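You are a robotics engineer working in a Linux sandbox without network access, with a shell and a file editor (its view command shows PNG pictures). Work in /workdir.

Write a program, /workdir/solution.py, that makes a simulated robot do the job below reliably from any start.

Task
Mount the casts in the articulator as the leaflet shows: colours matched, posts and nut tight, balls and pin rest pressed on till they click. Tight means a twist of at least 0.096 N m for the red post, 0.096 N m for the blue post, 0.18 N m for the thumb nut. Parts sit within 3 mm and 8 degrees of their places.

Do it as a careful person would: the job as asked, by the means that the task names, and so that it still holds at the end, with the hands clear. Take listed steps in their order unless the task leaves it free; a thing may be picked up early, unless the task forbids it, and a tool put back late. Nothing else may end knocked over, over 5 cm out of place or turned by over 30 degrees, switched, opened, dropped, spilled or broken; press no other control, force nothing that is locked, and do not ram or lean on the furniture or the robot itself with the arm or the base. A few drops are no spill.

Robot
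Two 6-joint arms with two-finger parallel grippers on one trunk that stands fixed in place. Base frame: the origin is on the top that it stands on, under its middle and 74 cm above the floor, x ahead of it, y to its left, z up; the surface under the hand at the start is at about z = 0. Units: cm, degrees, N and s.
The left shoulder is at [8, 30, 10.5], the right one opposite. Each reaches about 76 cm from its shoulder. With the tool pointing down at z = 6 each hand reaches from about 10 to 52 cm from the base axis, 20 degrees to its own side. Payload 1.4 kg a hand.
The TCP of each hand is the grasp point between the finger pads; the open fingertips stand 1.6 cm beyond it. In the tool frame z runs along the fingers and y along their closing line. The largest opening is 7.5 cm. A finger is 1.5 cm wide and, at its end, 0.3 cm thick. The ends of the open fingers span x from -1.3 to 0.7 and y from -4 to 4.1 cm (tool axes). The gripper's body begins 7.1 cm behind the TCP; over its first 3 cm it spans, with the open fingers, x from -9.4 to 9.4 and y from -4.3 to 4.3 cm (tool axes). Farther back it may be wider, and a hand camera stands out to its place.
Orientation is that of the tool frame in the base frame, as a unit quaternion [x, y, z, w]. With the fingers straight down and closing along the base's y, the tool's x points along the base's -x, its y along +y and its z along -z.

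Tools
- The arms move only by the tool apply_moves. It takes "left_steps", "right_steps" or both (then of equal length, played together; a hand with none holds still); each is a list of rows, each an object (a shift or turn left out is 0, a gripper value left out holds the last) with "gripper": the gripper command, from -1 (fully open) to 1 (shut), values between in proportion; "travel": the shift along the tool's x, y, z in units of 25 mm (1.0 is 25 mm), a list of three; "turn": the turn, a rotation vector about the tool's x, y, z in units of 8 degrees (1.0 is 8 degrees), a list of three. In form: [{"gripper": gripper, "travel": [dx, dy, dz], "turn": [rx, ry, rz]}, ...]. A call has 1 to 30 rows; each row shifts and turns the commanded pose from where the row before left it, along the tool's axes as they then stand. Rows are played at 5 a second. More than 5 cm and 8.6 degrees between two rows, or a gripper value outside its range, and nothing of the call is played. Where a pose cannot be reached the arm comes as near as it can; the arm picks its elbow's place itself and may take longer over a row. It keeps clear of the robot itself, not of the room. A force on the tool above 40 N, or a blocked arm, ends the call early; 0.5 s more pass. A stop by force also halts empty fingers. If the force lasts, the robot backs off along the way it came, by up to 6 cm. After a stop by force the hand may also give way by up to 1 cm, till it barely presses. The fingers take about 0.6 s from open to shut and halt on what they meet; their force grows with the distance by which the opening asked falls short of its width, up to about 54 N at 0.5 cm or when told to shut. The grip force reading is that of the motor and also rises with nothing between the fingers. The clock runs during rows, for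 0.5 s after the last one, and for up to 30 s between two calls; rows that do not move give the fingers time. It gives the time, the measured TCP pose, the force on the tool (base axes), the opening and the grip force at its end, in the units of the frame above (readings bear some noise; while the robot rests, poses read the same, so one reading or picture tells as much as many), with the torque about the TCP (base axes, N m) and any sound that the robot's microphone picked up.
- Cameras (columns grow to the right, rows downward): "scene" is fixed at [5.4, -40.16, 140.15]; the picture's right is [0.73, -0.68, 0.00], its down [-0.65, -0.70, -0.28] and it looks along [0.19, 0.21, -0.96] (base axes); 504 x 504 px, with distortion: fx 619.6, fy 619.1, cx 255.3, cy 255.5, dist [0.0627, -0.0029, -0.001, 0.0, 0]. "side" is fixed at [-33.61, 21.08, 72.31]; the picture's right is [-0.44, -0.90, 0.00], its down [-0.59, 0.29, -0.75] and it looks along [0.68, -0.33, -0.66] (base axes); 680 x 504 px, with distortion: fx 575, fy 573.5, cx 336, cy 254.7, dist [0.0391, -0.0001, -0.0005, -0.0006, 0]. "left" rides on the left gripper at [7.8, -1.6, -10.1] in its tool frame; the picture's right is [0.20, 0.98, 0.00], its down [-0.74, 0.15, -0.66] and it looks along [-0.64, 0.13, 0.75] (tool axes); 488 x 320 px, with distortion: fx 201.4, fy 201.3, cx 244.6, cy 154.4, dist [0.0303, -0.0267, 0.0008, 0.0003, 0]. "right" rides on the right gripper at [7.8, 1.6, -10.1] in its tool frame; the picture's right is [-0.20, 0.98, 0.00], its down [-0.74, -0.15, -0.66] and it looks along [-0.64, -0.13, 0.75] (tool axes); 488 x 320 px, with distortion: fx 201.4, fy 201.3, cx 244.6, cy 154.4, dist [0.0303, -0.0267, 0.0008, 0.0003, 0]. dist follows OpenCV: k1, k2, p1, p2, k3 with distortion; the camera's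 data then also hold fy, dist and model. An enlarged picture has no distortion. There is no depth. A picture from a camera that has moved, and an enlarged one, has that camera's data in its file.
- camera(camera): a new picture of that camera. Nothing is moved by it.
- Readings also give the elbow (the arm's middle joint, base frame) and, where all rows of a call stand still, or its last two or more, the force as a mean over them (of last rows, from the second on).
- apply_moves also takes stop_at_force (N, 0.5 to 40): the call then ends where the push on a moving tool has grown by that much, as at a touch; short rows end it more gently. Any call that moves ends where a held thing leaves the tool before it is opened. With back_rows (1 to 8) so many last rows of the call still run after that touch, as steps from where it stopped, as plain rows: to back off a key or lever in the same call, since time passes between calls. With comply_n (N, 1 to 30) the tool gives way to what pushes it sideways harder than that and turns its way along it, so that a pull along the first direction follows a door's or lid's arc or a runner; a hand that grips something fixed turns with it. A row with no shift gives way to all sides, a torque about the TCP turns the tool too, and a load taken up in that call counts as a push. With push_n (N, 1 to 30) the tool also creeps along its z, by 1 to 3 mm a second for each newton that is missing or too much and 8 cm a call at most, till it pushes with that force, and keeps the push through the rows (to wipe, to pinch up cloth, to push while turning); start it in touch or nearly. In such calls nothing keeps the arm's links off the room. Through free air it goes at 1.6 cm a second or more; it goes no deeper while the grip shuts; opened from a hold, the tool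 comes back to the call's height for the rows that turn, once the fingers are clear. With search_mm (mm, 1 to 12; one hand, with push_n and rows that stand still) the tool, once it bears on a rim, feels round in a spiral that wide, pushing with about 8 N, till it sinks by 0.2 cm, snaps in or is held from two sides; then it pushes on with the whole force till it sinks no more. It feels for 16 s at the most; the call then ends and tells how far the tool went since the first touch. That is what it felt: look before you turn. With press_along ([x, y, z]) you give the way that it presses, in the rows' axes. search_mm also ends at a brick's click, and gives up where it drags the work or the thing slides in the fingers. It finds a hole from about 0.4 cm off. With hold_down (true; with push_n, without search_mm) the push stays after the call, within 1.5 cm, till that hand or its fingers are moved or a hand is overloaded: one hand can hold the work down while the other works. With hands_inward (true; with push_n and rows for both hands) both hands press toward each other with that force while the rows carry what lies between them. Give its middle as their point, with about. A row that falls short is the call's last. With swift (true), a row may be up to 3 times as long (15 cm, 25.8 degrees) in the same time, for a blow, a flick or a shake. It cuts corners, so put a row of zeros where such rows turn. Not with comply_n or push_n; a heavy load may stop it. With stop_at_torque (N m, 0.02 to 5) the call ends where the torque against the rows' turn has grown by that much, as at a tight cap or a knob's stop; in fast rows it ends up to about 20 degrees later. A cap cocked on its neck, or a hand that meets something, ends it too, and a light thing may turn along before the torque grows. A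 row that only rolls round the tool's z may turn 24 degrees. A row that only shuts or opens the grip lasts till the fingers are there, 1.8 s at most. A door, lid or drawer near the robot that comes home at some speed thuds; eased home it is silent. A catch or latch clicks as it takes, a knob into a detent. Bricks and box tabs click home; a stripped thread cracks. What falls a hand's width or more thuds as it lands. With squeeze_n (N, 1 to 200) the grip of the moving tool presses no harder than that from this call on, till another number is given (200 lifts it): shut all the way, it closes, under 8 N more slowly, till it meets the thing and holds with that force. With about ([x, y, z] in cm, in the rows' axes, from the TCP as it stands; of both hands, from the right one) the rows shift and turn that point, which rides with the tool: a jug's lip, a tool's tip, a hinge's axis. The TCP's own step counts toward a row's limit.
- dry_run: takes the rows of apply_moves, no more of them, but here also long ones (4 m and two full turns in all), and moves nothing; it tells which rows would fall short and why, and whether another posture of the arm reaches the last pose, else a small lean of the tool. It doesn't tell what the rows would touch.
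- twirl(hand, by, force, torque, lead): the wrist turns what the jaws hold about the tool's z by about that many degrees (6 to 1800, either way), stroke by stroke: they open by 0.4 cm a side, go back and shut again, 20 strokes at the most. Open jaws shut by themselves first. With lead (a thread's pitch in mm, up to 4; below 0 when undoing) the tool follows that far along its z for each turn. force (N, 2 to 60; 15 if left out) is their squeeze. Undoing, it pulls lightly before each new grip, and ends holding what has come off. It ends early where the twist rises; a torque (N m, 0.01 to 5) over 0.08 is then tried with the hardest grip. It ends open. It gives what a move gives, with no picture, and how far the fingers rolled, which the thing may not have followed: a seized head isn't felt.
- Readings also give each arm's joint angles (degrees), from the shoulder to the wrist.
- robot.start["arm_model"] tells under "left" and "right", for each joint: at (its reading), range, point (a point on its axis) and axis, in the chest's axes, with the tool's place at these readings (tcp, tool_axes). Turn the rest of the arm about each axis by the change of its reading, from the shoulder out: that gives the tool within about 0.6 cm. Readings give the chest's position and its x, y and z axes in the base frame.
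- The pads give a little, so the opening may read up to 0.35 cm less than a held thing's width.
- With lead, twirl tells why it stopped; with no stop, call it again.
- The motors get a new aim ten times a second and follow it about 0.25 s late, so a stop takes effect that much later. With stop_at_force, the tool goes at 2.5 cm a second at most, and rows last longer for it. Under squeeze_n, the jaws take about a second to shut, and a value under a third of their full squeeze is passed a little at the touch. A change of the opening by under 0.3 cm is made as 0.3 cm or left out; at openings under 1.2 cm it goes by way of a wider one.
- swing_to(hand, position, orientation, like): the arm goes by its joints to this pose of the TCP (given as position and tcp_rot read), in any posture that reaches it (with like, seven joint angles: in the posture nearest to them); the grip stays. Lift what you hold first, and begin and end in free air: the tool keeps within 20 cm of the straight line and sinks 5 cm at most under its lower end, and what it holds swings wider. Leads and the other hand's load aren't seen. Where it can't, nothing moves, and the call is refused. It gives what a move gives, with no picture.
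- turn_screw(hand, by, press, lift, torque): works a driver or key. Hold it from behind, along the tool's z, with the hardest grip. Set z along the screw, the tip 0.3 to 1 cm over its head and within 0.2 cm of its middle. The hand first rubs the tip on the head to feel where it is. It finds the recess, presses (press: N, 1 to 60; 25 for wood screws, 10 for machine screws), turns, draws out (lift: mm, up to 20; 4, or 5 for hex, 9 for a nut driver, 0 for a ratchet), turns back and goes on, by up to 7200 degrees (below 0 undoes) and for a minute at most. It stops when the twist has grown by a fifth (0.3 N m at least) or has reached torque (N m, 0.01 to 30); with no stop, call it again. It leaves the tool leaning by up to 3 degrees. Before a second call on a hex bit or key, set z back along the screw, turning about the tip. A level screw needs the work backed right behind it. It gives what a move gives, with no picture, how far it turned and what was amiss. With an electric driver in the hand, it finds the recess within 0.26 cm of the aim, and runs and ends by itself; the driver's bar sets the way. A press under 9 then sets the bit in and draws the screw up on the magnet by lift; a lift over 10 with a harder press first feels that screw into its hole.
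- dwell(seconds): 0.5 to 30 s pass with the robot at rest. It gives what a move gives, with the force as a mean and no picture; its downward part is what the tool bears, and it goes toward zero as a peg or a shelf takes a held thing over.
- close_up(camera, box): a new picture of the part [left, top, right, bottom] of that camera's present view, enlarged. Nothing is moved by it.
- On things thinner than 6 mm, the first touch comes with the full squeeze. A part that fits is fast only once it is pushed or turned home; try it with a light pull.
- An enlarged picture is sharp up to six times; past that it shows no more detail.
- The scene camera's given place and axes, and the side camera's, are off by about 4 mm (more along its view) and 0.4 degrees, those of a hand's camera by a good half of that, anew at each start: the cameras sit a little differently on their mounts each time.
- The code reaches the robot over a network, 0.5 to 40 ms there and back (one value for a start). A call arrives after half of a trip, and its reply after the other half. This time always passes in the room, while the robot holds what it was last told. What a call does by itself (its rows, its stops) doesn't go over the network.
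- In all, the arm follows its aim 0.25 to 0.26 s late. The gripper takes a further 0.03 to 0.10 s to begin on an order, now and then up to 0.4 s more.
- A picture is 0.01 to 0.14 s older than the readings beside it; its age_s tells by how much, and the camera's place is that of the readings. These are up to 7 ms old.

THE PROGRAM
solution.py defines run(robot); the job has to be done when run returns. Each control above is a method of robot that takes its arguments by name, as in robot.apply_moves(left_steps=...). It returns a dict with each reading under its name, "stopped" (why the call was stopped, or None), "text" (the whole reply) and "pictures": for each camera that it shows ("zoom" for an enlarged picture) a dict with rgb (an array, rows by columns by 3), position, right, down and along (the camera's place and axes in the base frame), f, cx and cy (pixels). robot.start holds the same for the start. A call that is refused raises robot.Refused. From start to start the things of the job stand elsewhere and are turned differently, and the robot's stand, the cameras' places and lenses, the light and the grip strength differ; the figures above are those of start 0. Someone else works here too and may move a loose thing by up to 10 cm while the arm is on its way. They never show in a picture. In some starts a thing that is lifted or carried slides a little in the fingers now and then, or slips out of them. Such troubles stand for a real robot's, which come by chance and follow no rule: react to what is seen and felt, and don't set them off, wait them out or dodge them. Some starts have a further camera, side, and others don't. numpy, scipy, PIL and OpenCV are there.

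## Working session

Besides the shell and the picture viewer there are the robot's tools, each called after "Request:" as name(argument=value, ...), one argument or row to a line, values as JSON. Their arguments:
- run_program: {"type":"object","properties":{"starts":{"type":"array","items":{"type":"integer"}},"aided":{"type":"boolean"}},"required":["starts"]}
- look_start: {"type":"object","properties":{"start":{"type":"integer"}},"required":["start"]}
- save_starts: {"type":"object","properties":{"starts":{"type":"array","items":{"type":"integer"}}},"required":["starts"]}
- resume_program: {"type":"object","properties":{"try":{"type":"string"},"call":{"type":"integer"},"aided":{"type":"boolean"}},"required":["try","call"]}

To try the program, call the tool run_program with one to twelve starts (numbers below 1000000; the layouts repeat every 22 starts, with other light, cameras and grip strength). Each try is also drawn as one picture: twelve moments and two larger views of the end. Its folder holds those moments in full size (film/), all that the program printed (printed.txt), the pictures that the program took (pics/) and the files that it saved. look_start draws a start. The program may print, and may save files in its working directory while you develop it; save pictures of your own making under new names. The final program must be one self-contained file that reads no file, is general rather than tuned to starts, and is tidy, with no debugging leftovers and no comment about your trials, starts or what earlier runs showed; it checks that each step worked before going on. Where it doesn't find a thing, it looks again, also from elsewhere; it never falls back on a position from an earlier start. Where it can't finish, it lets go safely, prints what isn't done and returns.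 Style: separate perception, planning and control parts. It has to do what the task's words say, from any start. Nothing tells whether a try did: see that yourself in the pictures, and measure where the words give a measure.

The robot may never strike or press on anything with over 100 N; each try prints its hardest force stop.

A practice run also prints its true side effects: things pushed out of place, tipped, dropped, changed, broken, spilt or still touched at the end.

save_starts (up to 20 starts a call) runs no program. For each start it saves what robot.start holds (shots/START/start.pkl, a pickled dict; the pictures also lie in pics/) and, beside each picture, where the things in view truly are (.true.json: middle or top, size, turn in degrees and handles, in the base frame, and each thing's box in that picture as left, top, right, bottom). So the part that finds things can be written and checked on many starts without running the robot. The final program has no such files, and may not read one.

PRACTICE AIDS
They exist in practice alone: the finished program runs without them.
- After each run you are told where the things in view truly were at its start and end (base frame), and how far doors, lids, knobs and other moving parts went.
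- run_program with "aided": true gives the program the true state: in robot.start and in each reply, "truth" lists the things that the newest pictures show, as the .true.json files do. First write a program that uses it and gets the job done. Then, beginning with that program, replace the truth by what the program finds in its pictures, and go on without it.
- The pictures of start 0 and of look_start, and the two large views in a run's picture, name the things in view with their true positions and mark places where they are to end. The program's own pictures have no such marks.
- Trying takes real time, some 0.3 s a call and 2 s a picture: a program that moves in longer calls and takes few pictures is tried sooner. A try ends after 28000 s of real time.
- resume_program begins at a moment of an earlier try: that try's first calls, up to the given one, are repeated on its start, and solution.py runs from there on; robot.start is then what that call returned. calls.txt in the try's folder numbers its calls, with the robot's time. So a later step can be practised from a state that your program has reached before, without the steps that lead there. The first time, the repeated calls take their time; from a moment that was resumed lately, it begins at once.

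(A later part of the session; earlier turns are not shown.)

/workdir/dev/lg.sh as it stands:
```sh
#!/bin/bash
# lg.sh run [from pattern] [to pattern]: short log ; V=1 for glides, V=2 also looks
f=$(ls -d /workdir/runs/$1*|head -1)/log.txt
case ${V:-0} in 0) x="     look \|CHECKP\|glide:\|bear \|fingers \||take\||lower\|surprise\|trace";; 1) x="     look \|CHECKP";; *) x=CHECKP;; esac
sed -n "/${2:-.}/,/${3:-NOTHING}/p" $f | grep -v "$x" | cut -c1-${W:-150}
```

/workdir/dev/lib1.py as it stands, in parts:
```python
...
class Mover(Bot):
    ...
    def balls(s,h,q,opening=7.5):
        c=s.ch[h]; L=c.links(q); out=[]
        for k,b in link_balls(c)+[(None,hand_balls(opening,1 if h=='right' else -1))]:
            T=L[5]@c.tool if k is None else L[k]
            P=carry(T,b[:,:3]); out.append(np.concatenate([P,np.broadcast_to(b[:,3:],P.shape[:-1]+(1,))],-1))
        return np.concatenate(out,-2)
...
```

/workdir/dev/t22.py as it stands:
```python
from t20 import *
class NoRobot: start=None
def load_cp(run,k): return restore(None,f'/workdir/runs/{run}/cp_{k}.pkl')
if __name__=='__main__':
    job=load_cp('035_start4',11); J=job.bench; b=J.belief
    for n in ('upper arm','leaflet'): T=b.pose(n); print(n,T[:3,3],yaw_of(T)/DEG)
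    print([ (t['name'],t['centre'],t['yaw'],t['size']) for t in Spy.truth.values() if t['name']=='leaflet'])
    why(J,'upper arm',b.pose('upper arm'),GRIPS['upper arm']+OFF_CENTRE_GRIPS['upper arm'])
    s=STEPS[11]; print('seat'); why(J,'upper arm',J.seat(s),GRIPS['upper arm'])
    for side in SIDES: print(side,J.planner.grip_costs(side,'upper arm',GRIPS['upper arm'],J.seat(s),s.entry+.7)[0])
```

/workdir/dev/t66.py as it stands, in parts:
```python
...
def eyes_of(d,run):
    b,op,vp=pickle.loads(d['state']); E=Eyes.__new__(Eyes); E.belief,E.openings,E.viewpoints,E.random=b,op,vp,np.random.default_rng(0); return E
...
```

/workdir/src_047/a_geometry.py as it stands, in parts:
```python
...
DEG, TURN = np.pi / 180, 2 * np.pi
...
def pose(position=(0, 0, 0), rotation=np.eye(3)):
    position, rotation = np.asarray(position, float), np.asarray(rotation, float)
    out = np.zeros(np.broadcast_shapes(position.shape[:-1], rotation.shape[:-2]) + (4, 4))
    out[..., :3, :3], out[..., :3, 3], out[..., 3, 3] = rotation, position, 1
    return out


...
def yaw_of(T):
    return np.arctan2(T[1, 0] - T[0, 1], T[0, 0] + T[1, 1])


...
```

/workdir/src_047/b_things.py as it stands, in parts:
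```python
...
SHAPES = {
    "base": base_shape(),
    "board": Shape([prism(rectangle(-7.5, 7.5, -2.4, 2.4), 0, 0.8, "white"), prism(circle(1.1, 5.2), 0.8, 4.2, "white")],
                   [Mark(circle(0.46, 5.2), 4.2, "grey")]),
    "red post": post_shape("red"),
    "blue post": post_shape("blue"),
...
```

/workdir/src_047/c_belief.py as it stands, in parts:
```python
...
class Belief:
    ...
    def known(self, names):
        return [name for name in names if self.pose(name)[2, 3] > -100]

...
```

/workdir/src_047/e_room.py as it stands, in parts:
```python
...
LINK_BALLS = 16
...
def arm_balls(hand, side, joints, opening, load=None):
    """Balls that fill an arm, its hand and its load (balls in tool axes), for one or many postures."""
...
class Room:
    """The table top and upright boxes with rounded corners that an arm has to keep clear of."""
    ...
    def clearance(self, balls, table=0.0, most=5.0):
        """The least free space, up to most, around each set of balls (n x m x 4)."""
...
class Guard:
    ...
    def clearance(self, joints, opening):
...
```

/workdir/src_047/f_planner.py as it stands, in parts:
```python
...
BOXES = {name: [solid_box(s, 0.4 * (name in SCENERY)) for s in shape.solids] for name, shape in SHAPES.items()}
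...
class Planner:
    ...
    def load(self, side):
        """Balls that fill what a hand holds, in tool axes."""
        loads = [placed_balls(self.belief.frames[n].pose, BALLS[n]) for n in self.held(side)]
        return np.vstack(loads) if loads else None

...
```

```bash
cd /workdir; V=2 W=260 dev/lg.sh 047_start185 "^.29[5-9] " "^.32[0-9] " | head -40; V=2 W=260 dev/lg.sh 047_start184 "^.42[5-9] " "^.44[3-9] " | head -30
```

```text
[296 463s]     look l blue ball m0.59 l11 d0.56
[296 463s]   truth blue ball [31.7, 2.5, 0.9] yaw -151.0 tilt 90 [-0.2, 2.0] belief [32.02  2.9   0.89] yaw 130.0 tilt 90.0
[296 463s]    plan leg(right grip(tilt 90) [21.29 -9.    0.89] c2.4 relay) -14.999999999999998
[297 469s] ||take right blue ball grip(tilt 90)
[299 474s]     look r blue ball m0.92 l9 d0.47
[301 477s]     look r blue ball m0.89 l11 d0.34
[303 478s]     look r blue ball m0.90 l11 d0.35
[304 478s]    dip 90 90
[305 479s]     > apply_moves {'stopped': 'stopped in row 2 (right hand): the force on the tool passed its limit at 40 N (the readings are from after the stop); the commanded pose is now the measured one', 'stops so far': '1, the hardest at 40 N', 'stopped in r
[305 479s] |||||TROUBLE in glide : the right arm was stopped in row 2 (right hand): the force on the tool passed its limit at 40 N (the readings are from after the stop); the commanded pose is now the measured one @ ['glide', 'command']
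[305 479s] |recover blue ball the right arm was stopped in row 2 (right hand): the force on the tool passed its limit at 40 N (the readings are from after the stop); the commanded pose is now the measured one
[306 480s]     > dwell {'stops so far': '1, the hardest at 40 N'}
[306 480s]    astray 26.33 -8.41 90.0
[307 481s]     > apply_moves {'stops so far': '1, the hardest at 40 N'}
[307 481s]    fingers 4.44 0.1 {}
[308 482s]     > apply_moves {'stops so far': '1, the hardest at 40 N'}
[310 482s]     look s orange plate m0.02 l31 d0.24 | base m0.58 l13 d0.05
[310 482s]    gone ['orange plate']
[310 482s] ||find [orange plate]
[311 482s]       at truth orange plate shows 0.26 score 0.87 top [ 0.85 36.17  4.97  1.48]
[312 482s]       confirm scene orange plate MISSED off 0.9 score 0.85 ['best 0.80(array([0.4 , 0.99, 0.89], dtype=float32), np.float64(0.8437502828838208))']
[313 482s]    search scene 1 lost ['orange plate']
[314 482s]       at truth orange plate shows 0.85 score 0.92 top [ 0.88 35.66  4.45  0.74]
[315 482s]    search right 1 lost []
[315 482s]    plan leg(left grip(tilt 90) [29.91  5.09  0.89] c0.8 relay) -14.999999999999998
[316 492s]     > swing_to {'stops so far': '1, the hardest at 40 N'}
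[317 497s]     > apply_moves {'stops so far': '1, the hardest at 40 N'}
[317 497s] ||take left blue ball grip(tilt 90)
[318 500s]     > apply_moves {'stops so far': '1, the hardest at 40 N'}
[319 500s]     look l blue ball m0.84 l8 d0.35
[320 503s]     > apply_moves {'stops so far': '1, the hardest at 40 N'}
[425 733s]     look r red ball m0.64 l12 d0.50
[426 733s]    dip 90 90
[429 735s]     look r red ball m0.64 l11 d0.45
[429 735s]   truth red ball [11.8, 1.2, 0.9] yaw -7.0 tilt 90 [0.0, 1.8] belief [11.27  1.22  0.89] yaw -6.4 tilt 90.0
[430 737s]    fingers 1.71 35.3 {'squeeze_n': 35}
[432 738s]     look r red ball m0.77 l7 d0.38
[432 738s]    in hand [ 0.01  0.02 -0.05 -0.16  0.33 -0.14]
[432 738s] |||lower right red ball .
[435 745s]     look r beam m0.76 l22 d0.27 | red post m0.51 l7 d0.23 | red ball m0.59 l13 d0.04 | base m0.73 l98 d0.35
[436 748s]     > apply_moves {'the right forearm leant on something, up to 7 N': ''}
[436 748s] |||||TROUBLE in glide : the right arm touched something @ ['glide', 'command', 'call']
[436 748s] |recover red ball the right arm touched something
[437 749s]    astray 0.20 2.14 1.4
[438 749s] |||set_down right red ball .
[440 754s]     look r red ball m0.43 l16 d0.42
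[442 757s]    glide: miss [-0.07 -0.03  0.09] F [-0.8  0.2  1.1] (0.0, 90)
[443 758s]    glide: miss [0.07 0.11 0.39] F [-2.3 -1.7  2.6] (0.0, 91)
```

```bash
cd /workdir/dev && cat > t73.py <<'E'
from t66 import *
run='/workdir/runs/'+sys.argv[1]
f=f'{run}/looks/{int(sys.argv[2]):04d}.pkl'; d=pickle.load(open(f,'rb')); E=eyes_of(d,run); b=E.belief; side=sys.argv[3]
h=b.hands[side]; balls=arm_balls(h,side,h.joints,E.openings[side]); print('q',h.joints/DEG,'tcp',b.pose(side)[:3,3],'z',b.pose(side)[:3,2])
for n in b.known(SHAPES):
    T=b.pose(n); r=Room([(T@pose(c),hv,ro) for c,hv,ro in BOXES[n]]); cl=np.array([r.clearance(x[None,None],np.inf)[0] for x in balls])
    if cl.min()<6: print(n,T[:3,3],'yaw %.0f'%(yaw_of(T)/DEG),'clear %.1f'%cl.min(),'ball',cl.argmin(),balls[cl.argmin()],d['truth'].get(n))
print('missing',set(SHAPES)-set(b.known(SHAPES))); print(balls[:LINK_BALLS:2].round(1).tolist())
E
python3 t73.py 047_start184 435 right; cat ../src/e_room.py | sed -n 1,110p
```

```text
q [26.15 25.61 94.91 64.88 28.65 78.88] tcp [30.18  0.96 14.91] z [-0.43  0.75 -0.51]
base [33.46  8.67 -0.  ] yaw 112 clear 5.0 ball 0 [ 10.6  -27.39  17.38   4.6 ] {'name': 'articulator base', 'centre': [34.6, 8.7, 1.4], 'size': [14.8, 16.3, 2.7], 'yaw': 111.0, 'tilt': 0, 'foot_top_z': [0.0, 2.7]}
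board [44.14 33.35 -0.  ] yaw -132 clear 5.0 ball 0 [ 10.6  -27.39  17.38   4.6 ] {'name': 'parts board', 'centre': [44.7, 33.2, 2.1], 'size': [15.0, 4.8, 4.2], 'yaw': -132.0, 'tilt': 0, 'foot_top_z': [0.0, 4.2]}
red post [30.08  1.42  1.52] yaw 167 clear 3.1 ball 71 [29.41  0.17 13.55  0.28] {'name': 'red post', 'centre': [30.5, 1.2, 5.9], 'size': [1.8, 1.8, 8.8], 'yaw': 167.0, 'tilt': 0, 'foot_top_z': [1.5, 10.3]}
blue post [26.05 11.66  1.52] yaw 61 clear 5.0 ball 0 [ 10.6  -27.39  17.38   4.6 ] {'name': 'blue post', 'centre': [26.6, 11.5, 5.9], 'size': [1.8, 1.8, 8.8], 'yaw': 61.0, 'tilt': 0, 'foot_top_z': [1.5, 10.3]}
beam [28.03  6.51  8.3 ] yaw -69 clear 3.8 ball 86 [30.46 -2.27 13.    0.62] {'name': 'cross beam', 'centre': [28.5, 6.4, 8.8], 'size': [13.6, 2.2, 1.0], 'yaw': 111.0, 'tilt': 0, 'foot_top_z': [8.3, 9.3]}
red ball [29.78  1.74 13.27] yaw 121 clear -0.1 ball 61 [28.93  1.23 13.71  0.15] {'name': 'red hinge ball', 'centre': [30.3, 1.6, 14.8], 'size': [1.8, 1.8, 2.6], 'yaw': -60.0, 'tilt': 2, 'foot_top_z': [13.5, 16.1]}
blue ball [26.07 11.64  9.31] yaw -90 clear 5.0 ball 0 [ 10.6  -27.39  17.38   4.6 ] {'name': 'blue hinge ball', 'centre': [26.6, 11.5, 10.6], 'size': [1.8, 1.8, 2.6], 'yaw': 89.0, 'tilt': 0, 'foot_top_z': [9.3, 11.9]}
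green plate [24.23 32.13  0.  ] yaw 95 clear 5.0 ball 0 [ 10.6  -27.39  17.38   4.6 ] {'name': 'green mounting plate', 'centre': [24.9, 32.0, 0.8], 'size': [5.6, 5.6, 1.6], 'yaw': 95.0, 'tilt': 0, 'foot_top_z': [0.0, 1.6]}
pin rest [66.34 34.64  0.  ] yaw -61 clear 5.0 ball 0 [ 10.6  -27.39  17.38   4.6 ] {'name': 'pin rest', 'centre': [66.9, 34.3, 0.6], 'size': [3.0, 3.0, 1.2], 'yaw': -71.0, 'tilt': 0, 'foot_top_z': [0.0, 1.2]}
lower cast [12.02 14.14  0.  ] yaw 1 clear 5.0 ball 0 [ 10.6  -27.39  17.38   4.6 ] {'name': 'lower cast', 'centre': [12.5, 14.1, 1.9], 'size': [6.7, 5.7, 3.7], 'yaw': 1.0, 'tilt': 0, 'foot_top_z': [0.0, 3.7]}
wax bite [  9.27 -14.5    0.  ] yaw 58 clear 5.0 ball 0 [ 10.6  -27.39  17.38   4.6 ] {'name': 'wax bite', 'centre': [9.9, -14.6, 0.5], 'size': [6.7, 5.3, 1.0], 'yaw': 59.0, 'tilt': 0, 'foot_top_z': [0.0, 1.1]}
upper cast [18.03 -3.59 -0.  ] yaw -142 clear 5.0 ball 0 [ 10.6  -27.39  17.38   4.6 ] {'name': 'upper cast', 'centre': [18.5, -3.7, 2.2], 'size': [6.7, 5.7, 4.3], 'yaw': -142.0, 'tilt': 0, 'foot_top_z': [0.0, 4.3]}
orange plate [ 21.45 -11.91   0.  ] yaw -29 clear 5.0 ball 0 [ 10.6  -27.39  17.38   4.6 ] {'name': 'orange mounting plate', 'centre': [21.9, -12.0, 1.5], 'size': [5.6, 5.6, 3.0], 'yaw': -29.0, 'tilt': 0, 'foot_top_z': [0.0, 3.0]}
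upper arm [57.64 19.67  0.  ] yaw -43 clear 5.0 ball 0 [ 10.6  -27.39  17.38   4.6 ] {'name': 'upper arm', 'centre': [58.4, 19.4, 0.8], 'size': [13.6, 15.0, 1.6], 'yaw': -41.0, 'tilt': 0, 'foot_top_z': [0.0, 1.6]}
incisal pin [40.64 29.52  1.22] yaw -132 clear 5.0 ball 0 [ 10.6  -27.39  17.38   4.6 ] {'name': 'incisal pin', 'centre': [41.3, 29.5, 7.0], 'size': [1.4, 1.4, 11.6], 'yaw': -132.0, 'tilt': 2, 'foot_top_z': [1.2, 12.8]}
thumb nut [ 26.49 -29.24   0.  ] yaw 109 clear 5.0 ball 0 [ 10.6  -27.39  17.38   4.6 ] {'name': 'thumb nut', 'centre': [26.8, -29.3, 0.8], 'size': [2.8, 2.8, 1.6], 'yaw': 141.0, 'tilt': 0, 'foot_top_z': [0.0, 1.6]}
leaflet [ -2.59 -41.66   0.04] yaw 134 clear 5.0 ball 0 [ 10.6  -27.39  17.38   4.6 ] {'name': 'leaflet', 'centre': [56.8, -1.1, 13.3], 'size': [42.0, 19.3, 26.5], 'yaw': -134.0, 'tilt': 0, 'foot_top_z': [0.0, 26.5]}
putty tub [ 21.8  -44.41   0.02] yaw -116 clear 5.0 ball 0 [ 10.6  -27.39  17.38   4.6 ] {'name': 'putty base tub', 'centre': [21.9, -44.5, 3.8], 'size': [9.0, 9.0, 7.5], 'yaw': -125.0, 'tilt': 0, 'foot_top_z': [0.0, 7.5]}
missing {'wax box'}
[[10.6, -27.4, 17.4, 4.6], [14.1, -25.6, 25.7, 4.6], [17.6, -23.8, 34.1, 4.6], [25.0, -20.1, 35.5, 4.3], [30.7, -17.3, 32.1, 4.3], [36.4, -14.5, 28.6, 4.3], [40.7, -12.3, 23.0, 4.6], [43.9, -10.8, 18.9, 4.3]]
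def _finger_balls():
    """Balls (x, y outward from the pad, z, radius) that fill one finger, in tool axes."""
    balls = []
    for z, left, thick in ((1.42, -0.7, 0.3), (1.0, -1.1, 0.42), (0.5, -1.55, 0.56), (0.0, -2.0, 0.7),
                           (-0.7, -2.7, 0.95), (-1.5, -3.7, 1.25), (-2.4, -5.2, 1.7), (-3.4, -7.0, 2.2),
                           (-4.7, -9.4, 2.4)):
        r = thick / 2
        count = int(min(5, np.ceil((0.55 - left) / (2.2 * r)) + 1))
        balls += [(x, r, z, r) for x in np.linspace(left + r, 0.55 - r, count)]
    return np.array(balls)


FINGER_BALLS = _finger_balls()
LINK_BALLS = 16


def hand_balls(opening, camera_side):
    """Balls (x, y, z, radius) that fill the hand with its camera, in tool axes."""
    fingers = [(FINGER_BALLS + (0, opening / 2, 0, 0)) * (1, side, 1, 1) for side in (1, -1)]
    body = [(x, y, -6.7, 1.5) for x in (-8.0, -5.6, -3.2, -0.7) for y in (-3.0, -1.0, 1.0, 3.0)]
    body += [(-4.56, 0, z, 3.4) for z in (-10.0, -13.0, -16.0)] + [(-8.0, 0, -9.7, 2.2)]
    body += [(x, camera_side * (x + 2) / 6.5, -11.7, 0.9) for x in (0.0, 2.0, 4.0, 6.0)]
    body += [(8.6, camera_side * 1.75, -11.0, 2.4)]
    return np.vstack(fingers + [body])


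@functools.cache
def link_balls(chain):
    """Balls that fill the arm's links at the rest posture: (link, balls) pairs."""
    _, shoulder, elbow, pitch, yaw, _ = chain.points
    upward = unit(np.cross(pitch - elbow, chain.axes[1]))
    knee = elbow + 4.5 * upward + 4 * unit(pitch - elbow)

    def row(a, b, count, radius):
        return np.c_[np.linspace(a, b, count), np.full(count, radius)]

    return [(1, row(shoulder + 0.3 * (elbow - shoulder), elbow, 5, 4.6)),
            (2, row(knee, pitch, 7, 4.3)),
            (3, np.vstack([row((pitch + yaw) / 2, yaw, 2, 4.6), [(*yaw - 2 * chain.axes[4], 4.3)]])),
            (4, row(chain.wrist, chain.wrist, 1, 3.8))]


def placed_balls(T, balls):
    centres = carry(T, balls[..., :3])
    return np.concatenate([centres, np.broadcast_to(balls[..., 3:], centres.shape[:-1] + (1,))], -1)


def arm_balls(hand, side, joints, opening, load=None):
    """Balls that fill an arm, its hand and its load (balls in tool axes), for one or many postures."""
    links = hand.footing @ np.array(hand.chain.links(joints + hand.joint_errors(hand.joints)))
    tool = links[5] @ hand.chain.tool
    balls = [placed_balls(links[k], b) for k, b in link_balls(hand.chain)]
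    balls.append(placed_balls(tool, hand_balls(opening, 1 if side == "right" else -1)))
    return np.concatenate(balls + ([] if load is None else [placed_balls(tool, load)]), -2)


class Room:
    """The table top and upright boxes with rounded corners that an arm has to keep clear of."""

    def __init__(self, boxes):
        poses, self.halves, self.rounding = (np.array(column, np.float32) for column in zip(*boxes))
        self.frames, self.centres = inverse(poses).astype(np.float32), poses[:, :3, 3]
        self.sizes = norm(self.halves)

    def clearance(self, balls, table=0.0, most=5.0):
        """The least free space, up to most, around each set of balls (n x m x 4)."""
        centres, radii = balls[..., :3].astype(np.float32), balls[..., 3].astype(np.float32)
        least = np.minimum((centres[..., 2] - radii).min(-1) + table, most)
        low, high = (centres - radii[..., None]).min(1), (centres + radii[..., None]).max(1)
        away = norm(np.maximum(np.maximum(low[:, None] - self.centres, self.centres - high[:, None]), 0))
        for k, near in enumerate((away - self.sizes < most).T):
            if not near.any():
                continue
            over = np.abs(centres[near] @ self.frames[k, :3, :3].T + self.frames[k, :3, 3]) - self.halves[k]
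            dx, dy = over[..., 0] + self.rounding[k], over[..., 1] + self.rounding[k]
            flat = np.hypot(np.maximum(dx, 0), np.maximum(dy, 0)) + np.minimum(np.maximum(dx, dy), 0)
            flat -= self.rounding[k]
            tall = over[..., 2]
            distance = np.hypot(np.maximum(flat, 0), np.maximum(tall, 0)) + np.minimum(np.maximum(flat, tall), 0)
            least[near] = np.minimum(least[near], (distance - radii[near]).min(-1))
        return least


class Guard:
    """Tells how far postures stay from those in which the robot halts an arm near its own body, or it has touched."""
    FINGER = np.array([(0.1, 0, 0.6, 0.6), (0.1, 0.8, -2.9, 0.8), (-3.5, -0.5, -3.6, 2.2),
                       (-0.2, 1.6, -6.2, 1.2), (-4.4, 0.8, -6.8, 1.9), (-8, 1.2, -6.2, 1.5)])
    HAND = np.array([(8.6, 1.9, -11.3, 1.3), (7.1, 1.9, -10.3, 1.4), (-7.3, 1.8, -7.3, 2.2), (-7.3, -1.8, -7.3, 2.2),
                     (-4.6, 0, -9.5, 3.7), (-4.6, 0, -14.5, 3), (-4.6, 0, -17.5, 3)])

    def __init__(self, chain, side):
        self.chain, self.hand = chain, self.HAND * (1, 1 if side == "right" else -1, 1, 1)
        feet = [(pose(chain.foot * (1, side, 1)), (1.7, 8.8, 4.4), 0.1) for side in (1, -1)]
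        self.fixed = Room(feet + [(pose(), (1.9, 1.9, 7.2), 1.9), (MAST_POSE @ pose(40 * Z), (0.1, 0.1, 40), 0.1)])
        _, shoulder, elbow, pitch, yaw, _ = chain.points
        self.shoulder = np.array([(*shoulder, 5.0), (*chain.foot[:2], shoulder[2], 4.8)])
        self.upper = np.c_[shoulder + np.outer((0.15, 0.3, 0.45, 0.6), elbow - shoulder), (4.9, 3.9, 4.1, 3.0)]
        self.wrist = np.array([(*pitch, 4.3), (*yaw, 3.7)])
        self.halts, self.touches = [], []

    def note_halt(self, joints, opening):
        """Take in that the robot halted the arm in this posture."""
        free = self.clearance(joints[None], opening)[0]
        if free < 2:
            self.halts.append((joints, free + 0.3))

    def clearance(self, joints, opening):
        links = self.chain.links(joints)
        fingers = [(self.FINGER + (0, opening / 2, 0, 0)) * (1, side, 1, 1) for side in (1, -1)]
        hand = placed_balls(links[5] @ self.chain.tool, np.vstack([self.hand, *fingers]))
```

```bash
cd /workdir; cat dev/pics.py | head -30; ls runs/047_start184/film; ls runs/047_start184/pics | wc -l
```

```text
"""pics.py run lo-hi [cols] [scene|hand] : raw pictures of a run -> pics/m1.png"""
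import sys,glob,json,cv2,numpy as np
sys.path.insert(0,'/workdir/dev')
from rect import tile,out
ims=[]
for run,spec in zip(sys.argv[1].split('+'),sys.argv[2].split('+')):
  for f in sorted(glob.glob(f'/workdir/runs/{run}/pics/*_zoom.png'),key=lambda f:int(f.split('/')[-1].split('_')[0])):
    n=int(f.split('/')[-1].split('_')[0]); j=json.load(open(f[:-3]+'json')); scene=j['position'][2]>75
    if any(int((a.split('-')*2)[0])<=n<=int((a.split('-')*2)[1]) for a in spec.split(',')) and (len(sys.argv)<5 or (sys.argv[4]=='scene')==scene):
        im=cv2.imread(f); cols=int(sys.argv[3]); w=1600//cols; im=cv2.resize(im,(w,int(im.shape[0]*w/im.shape[1])),interpolation=cv2.INTER_AREA)
        cv2.putText(im,str(n),(4,16),0,.55,(255,0,255),2); ims.append(im)
print(len(ims)); out(tile(ims[:16],cols))
00_0s.png
01_46s.png
02_86s.png
03_156s.png
04_257s.png
05_362s.png
06_505s.png
07_707s.png
08_918s.png
09_1134s.png
10_1325s.png
11_1489s.png
872
```

View /workdir/runs/047_start184/film.png

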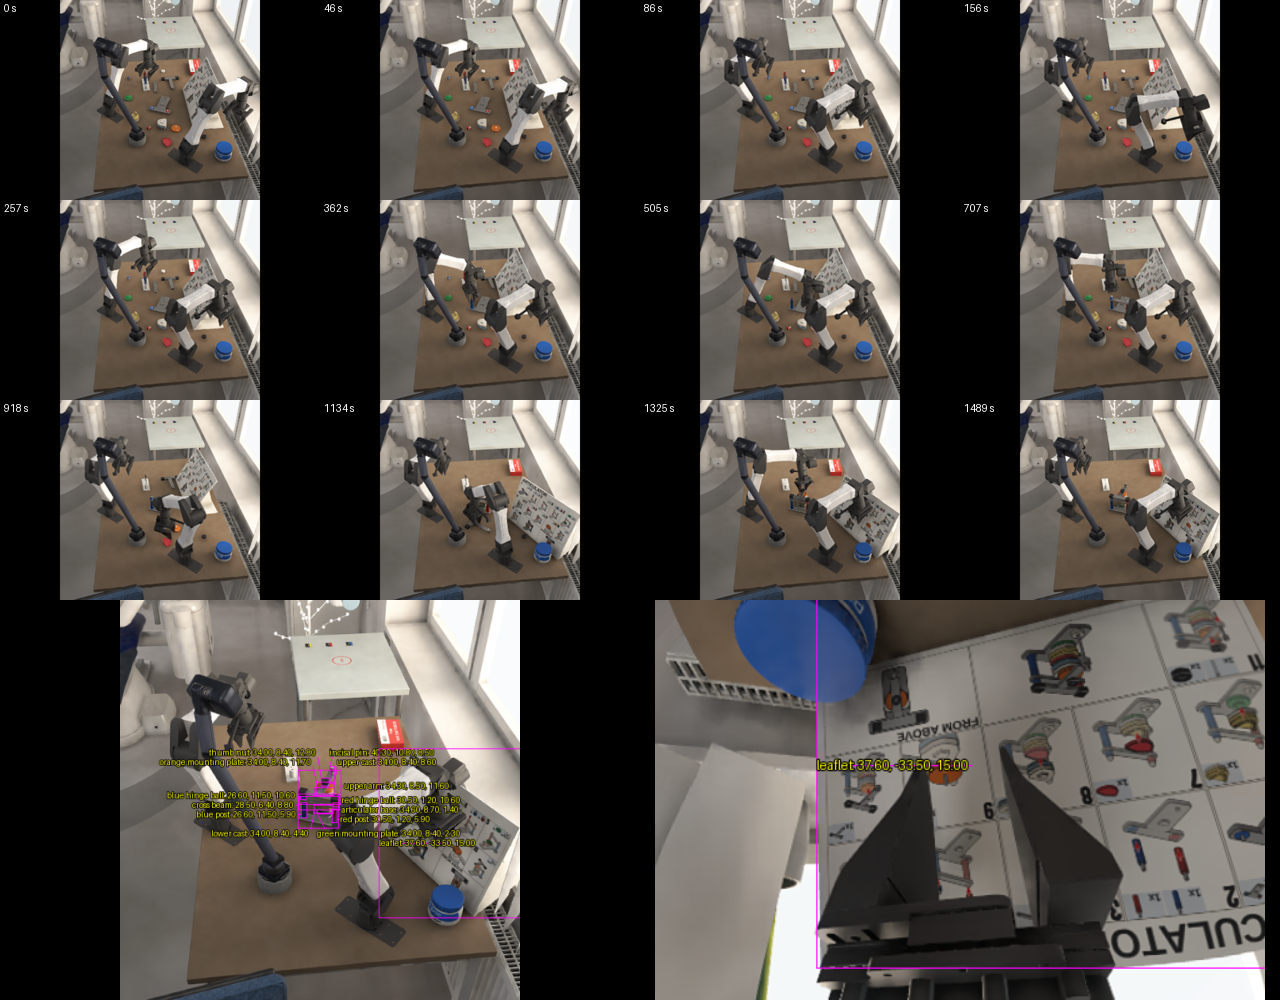

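```bash
cd /workdir; grep -E "FALSE|MISSED" runs/047_start*/log.txt | cut -c1-200 | grep -v "start187" | head -40; grep -n "leaflet" src/b_things.py src/b_shapes.py | cut -c1-220
```

```text
runs/047_start176/log.txt:[11 0s]       confirm scene green plate MISSED off 0.3 score 0.74 ['best 0.66(array([0.4 , 0.78], dtype=float32), np.float64(0.6442342260988162))']
runs/047_start176/log.txt:[24 32s]       confirm scene wax box MISSED off 1.6 score 0.64 ['best 0.64(array([0.71, 0.6 ], dtype=float32), np.float64(0.6552364053732992))']
runs/047_start176/log.txt:[29 32s]       confirm scene wax box MISSED off 1.6 score 0.64 ['best 0.64(array([0.69, 0.62], dtype=float32), np.float64(0.656412058128044))']
runs/047_start176/log.txt:[33 41s]       confirm scene wax box MISSED off 1.6 score 0.64 ['best 0.64(array([0.69, 0.62], dtype=float32), np.float64(0.6564283342193813))']
runs/047_start176/log.txt:[38 46s]       confirm scene wax box MISSED off 1.6 score 0.66 ['best 0.67(array([0.68, 0.62], dtype=float32), np.float64(0.6517214629267419))', 'row 0.67 m0.47 l66']
runs/047_start176/log.txt:[42 53s]       confirm scene wax box MISSED off 2.3 score 0.64 ['best 0.64(array([0.69, 0.62], dtype=float32), np.float64(0.6537887094810139))']
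runs/047_start179/log.txt:[296 444s]       confirm left blue ball MISSED off 1.8 score 0.74 ['best 0.00']
runs/047_start184/log.txt:[9 0s]       confirm scene board MISSED off 0.3 score 0.64 ['best 0.00']
runs/047_start184/log.txt:[13 0s]       confirm scene upper cast MISSED off 1.0 score 0.83 ['best 0.85(array([0.87], dtype=float32), np.float64(0.8680194180407043))', 'row 0.85 m0.18 l67', 'row 0.84 m
runs/047_start184/log.txt:[34 66s]       confirm scene board MISSED off 1.1 score 0.65 ['best 0.60(array([0.62, 0.39, 0.48, 0.63], dtype=float32), np.float64(0.531822156042968))']
runs/047_start184/log.txt:[37 66s]       confirm scene upper cast MISSED off 1.6 score 0.69 ['best 0.72(array([0.77], dtype=float32), np.float64(0.7729788676111234))', 'row 0.72 m0.37 l59', 'row 0.72 
runs/047_start184/log.txt:[45 66s]       confirm scene board MISSED off 0.8 score 0.64 ['best 0.59(array([0.64, 0.4 , 0.44, 0.63], dtype=float32), np.float64(0.5263615073092222))']
runs/047_start184/log.txt:[48 66s]       confirm scene upper cast MISSED off 1.6 score 0.69 ['best 0.72(array([0.77], dtype=float32), np.float64(0.7719735121354461))', 'row 0.72 m0.35 l57', 'row 0.72 
runs/047_start184/log.txt:[56 144s]       confirm scene board MISSED off 1.4 score 0.64 ['best 0.00']
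runs/047_start184/log.txt:[59 144s]       confirm scene upper cast MISSED off 1.6 score 0.70 ['best 0.72(array([0.81], dtype=float32), np.float64(0.8140388328239269))', 'row 0.72 m0.26 l61', 'row 0.72
runs/047_start184/log.txt:[62 144s]       confirm scene board MISSED off 1.4 score 0.64 ['best 0.00']
runs/047_start184/log.txt:[65 144s]       confirm scene upper cast MISSED off 1.6 score 0.70 ['best 0.72(array([0.81], dtype=float32), np.float64(0.8141456071947079))', 'row 0.72 m0.26 l61', 'row 0.72
runs/047_start184/log.txt:[69 207s]       confirm scene board MISSED off 0.8 score 0.65 ['best 0.00']
runs/047_start184/log.txt:[70 207s]       confirm scene upper cast MISSED off 1.0 score 0.82 ['best 0.85(array([0.87], dtype=float32), np.float64(0.8704939411642649))', 'row 0.85 m0.18 l65', 'row 0.82
runs/047_start185/log.txt:[312 482s]       confirm scene orange plate MISSED off 0.9 score 0.85 ['best 0.80(array([0.4 , 0.99, 0.89], dtype=float32), np.float64(0.8437502828838208))']
runs/047_start186/log.txt:[773 945s]       confirm right upper arm MISSED off 1.0 score 0.65 ['best 0.65(array([0.77, 0.46], dtype=float32), np.float64(0.6148666872953374))']
runs/047_start186/log.txt:[783 952s]       confirm right upper arm MISSED off 1.9 score 0.63 ['best 0.61(array([0.73, 0.35], dtype=float32), np.float64(0.5355946289685865))']
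runs/047_start188/log.txt:[8 0s]       confirm scene lower cast MISSED off 1.7 score 0.77 ['best 0.80(array([0.7], dtype=float32), np.float64(0.6990056498907506))', 'row 0.80 m0.40 l12', 'row 0.77 m0.
runs/047_start188/log.txt:[24 45s]       confirm scene lower cast MISSED off 1.9 score 0.94 ['best 0.90(array([0.94], dtype=float32), np.float64(0.9353347214766673))', 'row 0.90 m0.34 l37', 'row 0.89 
runs/047_start188/log.txt:[27 45s]       confirm scene lower cast MISSED off 0.9 score 0.92 ['best 0.91(array([0.94], dtype=float32), np.float64(0.936895667264859))', 'row 0.91 m0.33 l39', 'row 0.91 m
runs/047_start189/log.txt:[13 0s]       confirm scene green plate MISSED off 0.6 score 0.79 ['best 0.70(array([0.4 , 0.82], dtype=float32), np.float64(0.6680195294026703))']
runs/047_start189/log.txt:[16 0s]       confirm scene red ball MISSED off 1.4 score 0.81 ['best 0.71(array([0.52, 0.96], dtype=float32), np.float64(0.6958956392636212))', 'row 0.71 m0.21 l13']
runs/047_start189/log.txt:[24 39s]       confirm scene green plate MISSED off 0.5 score 0.72 ['best 0.66(array([0.4 , 0.71], dtype=float32), np.float64(0.6001351652600438))']
runs/047_start189/log.txt:[26 39s]       confirm scene green plate MISSED off 0.6 score 0.72 ['best 0.66(array([0.4 , 0.74], dtype=float32), np.float64(0.6175934592127859))']
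runs/047_start189/log.txt:[29 44s]       confirm scene green plate MISSED off 0.7 score 0.82 ['best 0.72(array([0.4 , 0.84], dtype=float32), np.float64(0.6812173521041164))']
runs/047_start189/log.txt:[34 52s]       confirm scene green plate MISSED off 0.7 score 0.83 ['best 0.72(array([0.4 , 0.85], dtype=float32), np.float64(0.6885133971443071))']
runs/047_start196/log.txt:[6 0s]       confirm scene upper arm MISSED off 0.5 score 0.66 ['best 0.65(array([0.54, 0.74], dtype=float32), np.float64(0.6400338790069023))']
runs/047_start196/log.txt:[9 0s]       confirm scene beam FALSE off 15.5 score 0.81 ['best 0.81(array([0.66, 0.99], dtype=float32), np.float64(0.7622979283905271))', 'row 0.81 m0.57 l43', 'row 0.77 m0
runs/047_start196/log.txt:[15 0s]       confirm scene green plate MISSED off 0.4 score 0.87 ['best 0.76(array([0.4 , 0.89], dtype=float32), np.float64(0.7132396334451002))']
runs/047_start196/log.txt:[648 841s]       confirm left orange plate MISSED off 0.5 score 0.90 ['best 0.78(array([0.4 , 0.86, 0.87], dtype=float32), np.float64(0.7811850018413232))']
src/b_things.py:60:    "leaflet": Shape([prism(rectangle(-21, 21, 0, 30.3), -0.4, 0, "grey")]),
src/b_things.py:65:SCENERY = ("leaflet", "wax box", "putty tub")
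src/b_things.py:83:    upright = pose(rotation=rot(60 * DEG * X * (name == "leaflet")))
```

```bash
cd /workdir; V=2 W=200 dev/lg.sh 047_start184 "^.0 " "^.9[0-9] " | grep -v "at truth" | cut -c1-150 | head -50; python3 dev/pics.py 047_start184 1-6,28-33 3 scene; cat src/b_things.py | sed -n 55,108p
```

```text
[0 0s] survey
[9 0s]       confirm scene board MISSED off 0.3 score 0.64 ['best 0.00']
[13 0s]       confirm scene upper cast MISSED off 1.0 score 0.83 ['best 0.85(array([0.87], dtype=float32), np.float64(0.8680194180407043))', 'row 0.85
[27 0s]    search scene 16 lost ['wax box', 'board', 'upper cast', 'red ball']
[31 66s] |find [wax box, board, upper cast, red ball]
[34 66s]       confirm scene board MISSED off 1.1 score 0.65 ['best 0.60(array([0.62, 0.39, 0.48, 0.63], dtype=float32), np.float64(0.531822156042968)
[37 66s]       confirm scene upper cast MISSED off 1.6 score 0.69 ['best 0.72(array([0.77], dtype=float32), np.float64(0.7729788676111234))', 'row 0.7
[42 66s]    search scene 4 lost ['wax box', 'board', 'upper cast', 'red ball']
[45 66s]       confirm scene board MISSED off 0.8 score 0.64 ['best 0.59(array([0.64, 0.4 , 0.44, 0.63], dtype=float32), np.float64(0.5263615073092222
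[48 66s]       confirm scene upper cast MISSED off 1.6 score 0.69 ['best 0.72(array([0.77], dtype=float32), np.float64(0.7719735121354461))', 'row 0.7
[52 66s]    search scene 4 lost ['wax box', 'board', 'upper cast']
[56 144s]       confirm scene board MISSED off 1.4 score 0.64 ['best 0.00']
[59 144s]       confirm scene upper cast MISSED off 1.6 score 0.70 ['best 0.72(array([0.81], dtype=float32), np.float64(0.8140388328239269))', 'row 0.
[59 144s]    search scene 3 lost ['wax box', 'board', 'upper cast']
[62 144s]       confirm scene board MISSED off 1.4 score 0.64 ['best 0.00']
[65 144s]       confirm scene upper cast MISSED off 1.6 score 0.70 ['best 0.72(array([0.81], dtype=float32), np.float64(0.8141456071947079))', 'row 0.
[65 144s]    search scene 3 lost ['wax box', 'board', 'upper cast']
[69 207s]       confirm scene board MISSED off 0.8 score 0.65 ['best 0.00']
[70 207s]       confirm scene upper cast MISSED off 1.0 score 0.82 ['best 0.85(array([0.87], dtype=float32), np.float64(0.8704939411642649))', 'row 0.
[72 207s]    search scene 3 lost ['wax box', 'board', 'upper cast']
[73 242s] |||calibrate left
[75 245s]    fingers seen m0.68 [ 7.8  -1.78 -9.88]
[76 245s]     look l base m0.67 l187 d0.86
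[78 248s]    fingers seen m0.70 [ 7.81 -1.79 -9.88]
[79 248s]     look l base m0.82 l188 d0.10
[81 252s]    fingers seen m0.66 [ 7.8  -1.8  -9.88]
[82 252s]     look l base m0.76 l149 d0.10
[82 252s]    cal [-1.07  0.05 -0.05] [-0.05 -0.5   0.14 -0.26  0.05 -0.92  0.67  0.98] mount [ 7.82 -1.77 -9.88]
[83 254s]    look down on [40. 28.  0.] left
[87 254s]    search left 3 lost ['wax box', 'upper cast']
[88 260s] |||calibrate right
[90 264s]    fingers seen m0.74 [ 7.64  1.49 -9.95]
10
    "orange plate": plate_shape("orange", prism(circle(0.29), 0.97, 3.0, "grey", 0.08)),
    "upper arm": upper_arm_shape(),
    "incisal pin": Shape([prism(circle(0.3), 0, 10.0, "grey"), prism(circle(0.71), 10.0, 11.58, "grey")]),
    "thumb nut": Shape([prism(circle(1.38), 0.55, 1.56, "black"), prism(circle(0.8), 0, 0.55, "black", drawn=False)],
                       [Mark(circle(0.42), 1.62, "black")]),
    "leaflet": Shape([prism(rectangle(-21, 21, 0, 30.3), -0.4, 0, "grey")]),
    "wax box": Shape([prism(rectangle(-9, 9, -4.5, 4.5), 0, 4, "red")], [Mark(rectangle(-9, 9, -4.5, -0.6), 4, "white")]),
    "putty tub": Shape([prism(circle(4.5), 0, 1.3, "white"), prism(circle(4.5), 1.3, 5.8, "blue", 0.4),
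                        prism(circle(4.1), 5.8, 7.5, "blue")]),
}
SCENERY = ("leaflet", "wax box", "putty tub")
IN_BOARD = {"red post": pose((-5.2, 0, 0.8)), "blue post": pose((0, 0, 0.8)), "incisal pin": pose((5.2, 0, 1.2))}
ROUND_PARTS = {"red post", "blue post", "red ball", "blue ball", "pin rest", "incisal pin", "thumb nut", "putty tub"}


def lies(T):
    return abs(T[2, 2]) < 0.45


def lying_pose(name, x, y, yaw, nod=0):
    """A round part on its side, with its middle over (x, y) and its top towards yaw, dipped by nod degrees."""
    shape = SHAPES[name]
    T = pose((x, y, 0), rot(yaw * Z) @ rot((nod + (87.6 if name == "incisal pin" else 90)) * DEG * Y)) @ pose(-shape.centre)
    return shifted(T, -carry(T, shape.corners)[:, 2].min() * Z)


def stances(name):
    """The ways in which a thing may rest on the table, with its middle over the origin."""
    upright = pose(rotation=rot(60 * DEG * X * (name == "leaflet")))
    upright = shifted(upright, -point(upright, SHAPES[name].centre) * (1, 1, 0))
    lying = lying_pose(name, 0, 0, 0)
    return [lying] if name == "incisal pin" else [lying, upright] if "post" in name or "ball" in name else [upright]


def fingertips(opening):
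    """The ends of the fingers, as their hand's camera sees them."""
    def solid(side, *rings, drawn=True):
        return Solid(np.array([level(rectangle(back, front, *sorted(side * (opening / 2 + np.array(across)))), z)
                               for z, back, front, across in rings]), "black", drawn)

    tip = (-1.0, -2.46, 0.67, (0, 0.63)), (0.14, -1.7, 0.52, (0, 0.39)), (1.46, -0.5, 0.57, (0, 0.26))
    root = [(z, -3.5, 0.7, (-0.1, 1.2)) for z in (-3.0, -0.9)]
    return Shape([solid(side, *rings, drawn=rings is tip) for side in (1, -1) for rings in (tip, root)])


def hand_shape(opening, margin=0.2):
    """The fingers and the hand's body, a little enlarged: they hide what is behind them."""
    def finger(side):
        rings = [level(rectangle(left - margin, 0.55 + margin,
                                 *sorted((side * (opening / 2 - margin / 2), side * (opening / 2 + thick + margin)))), z)
                 for z, left, thick in ((-4.7, -9.4, 2.4), (1.6 + margin, -1.0, 0.3))]
        return Solid(np.array(rings), "black", drawn=False)

    return Shape([finger(1), finger(-1), prism(rectangle(-9.4, 1, -6.5, 6.5), -8, -4.5, "black")])
```

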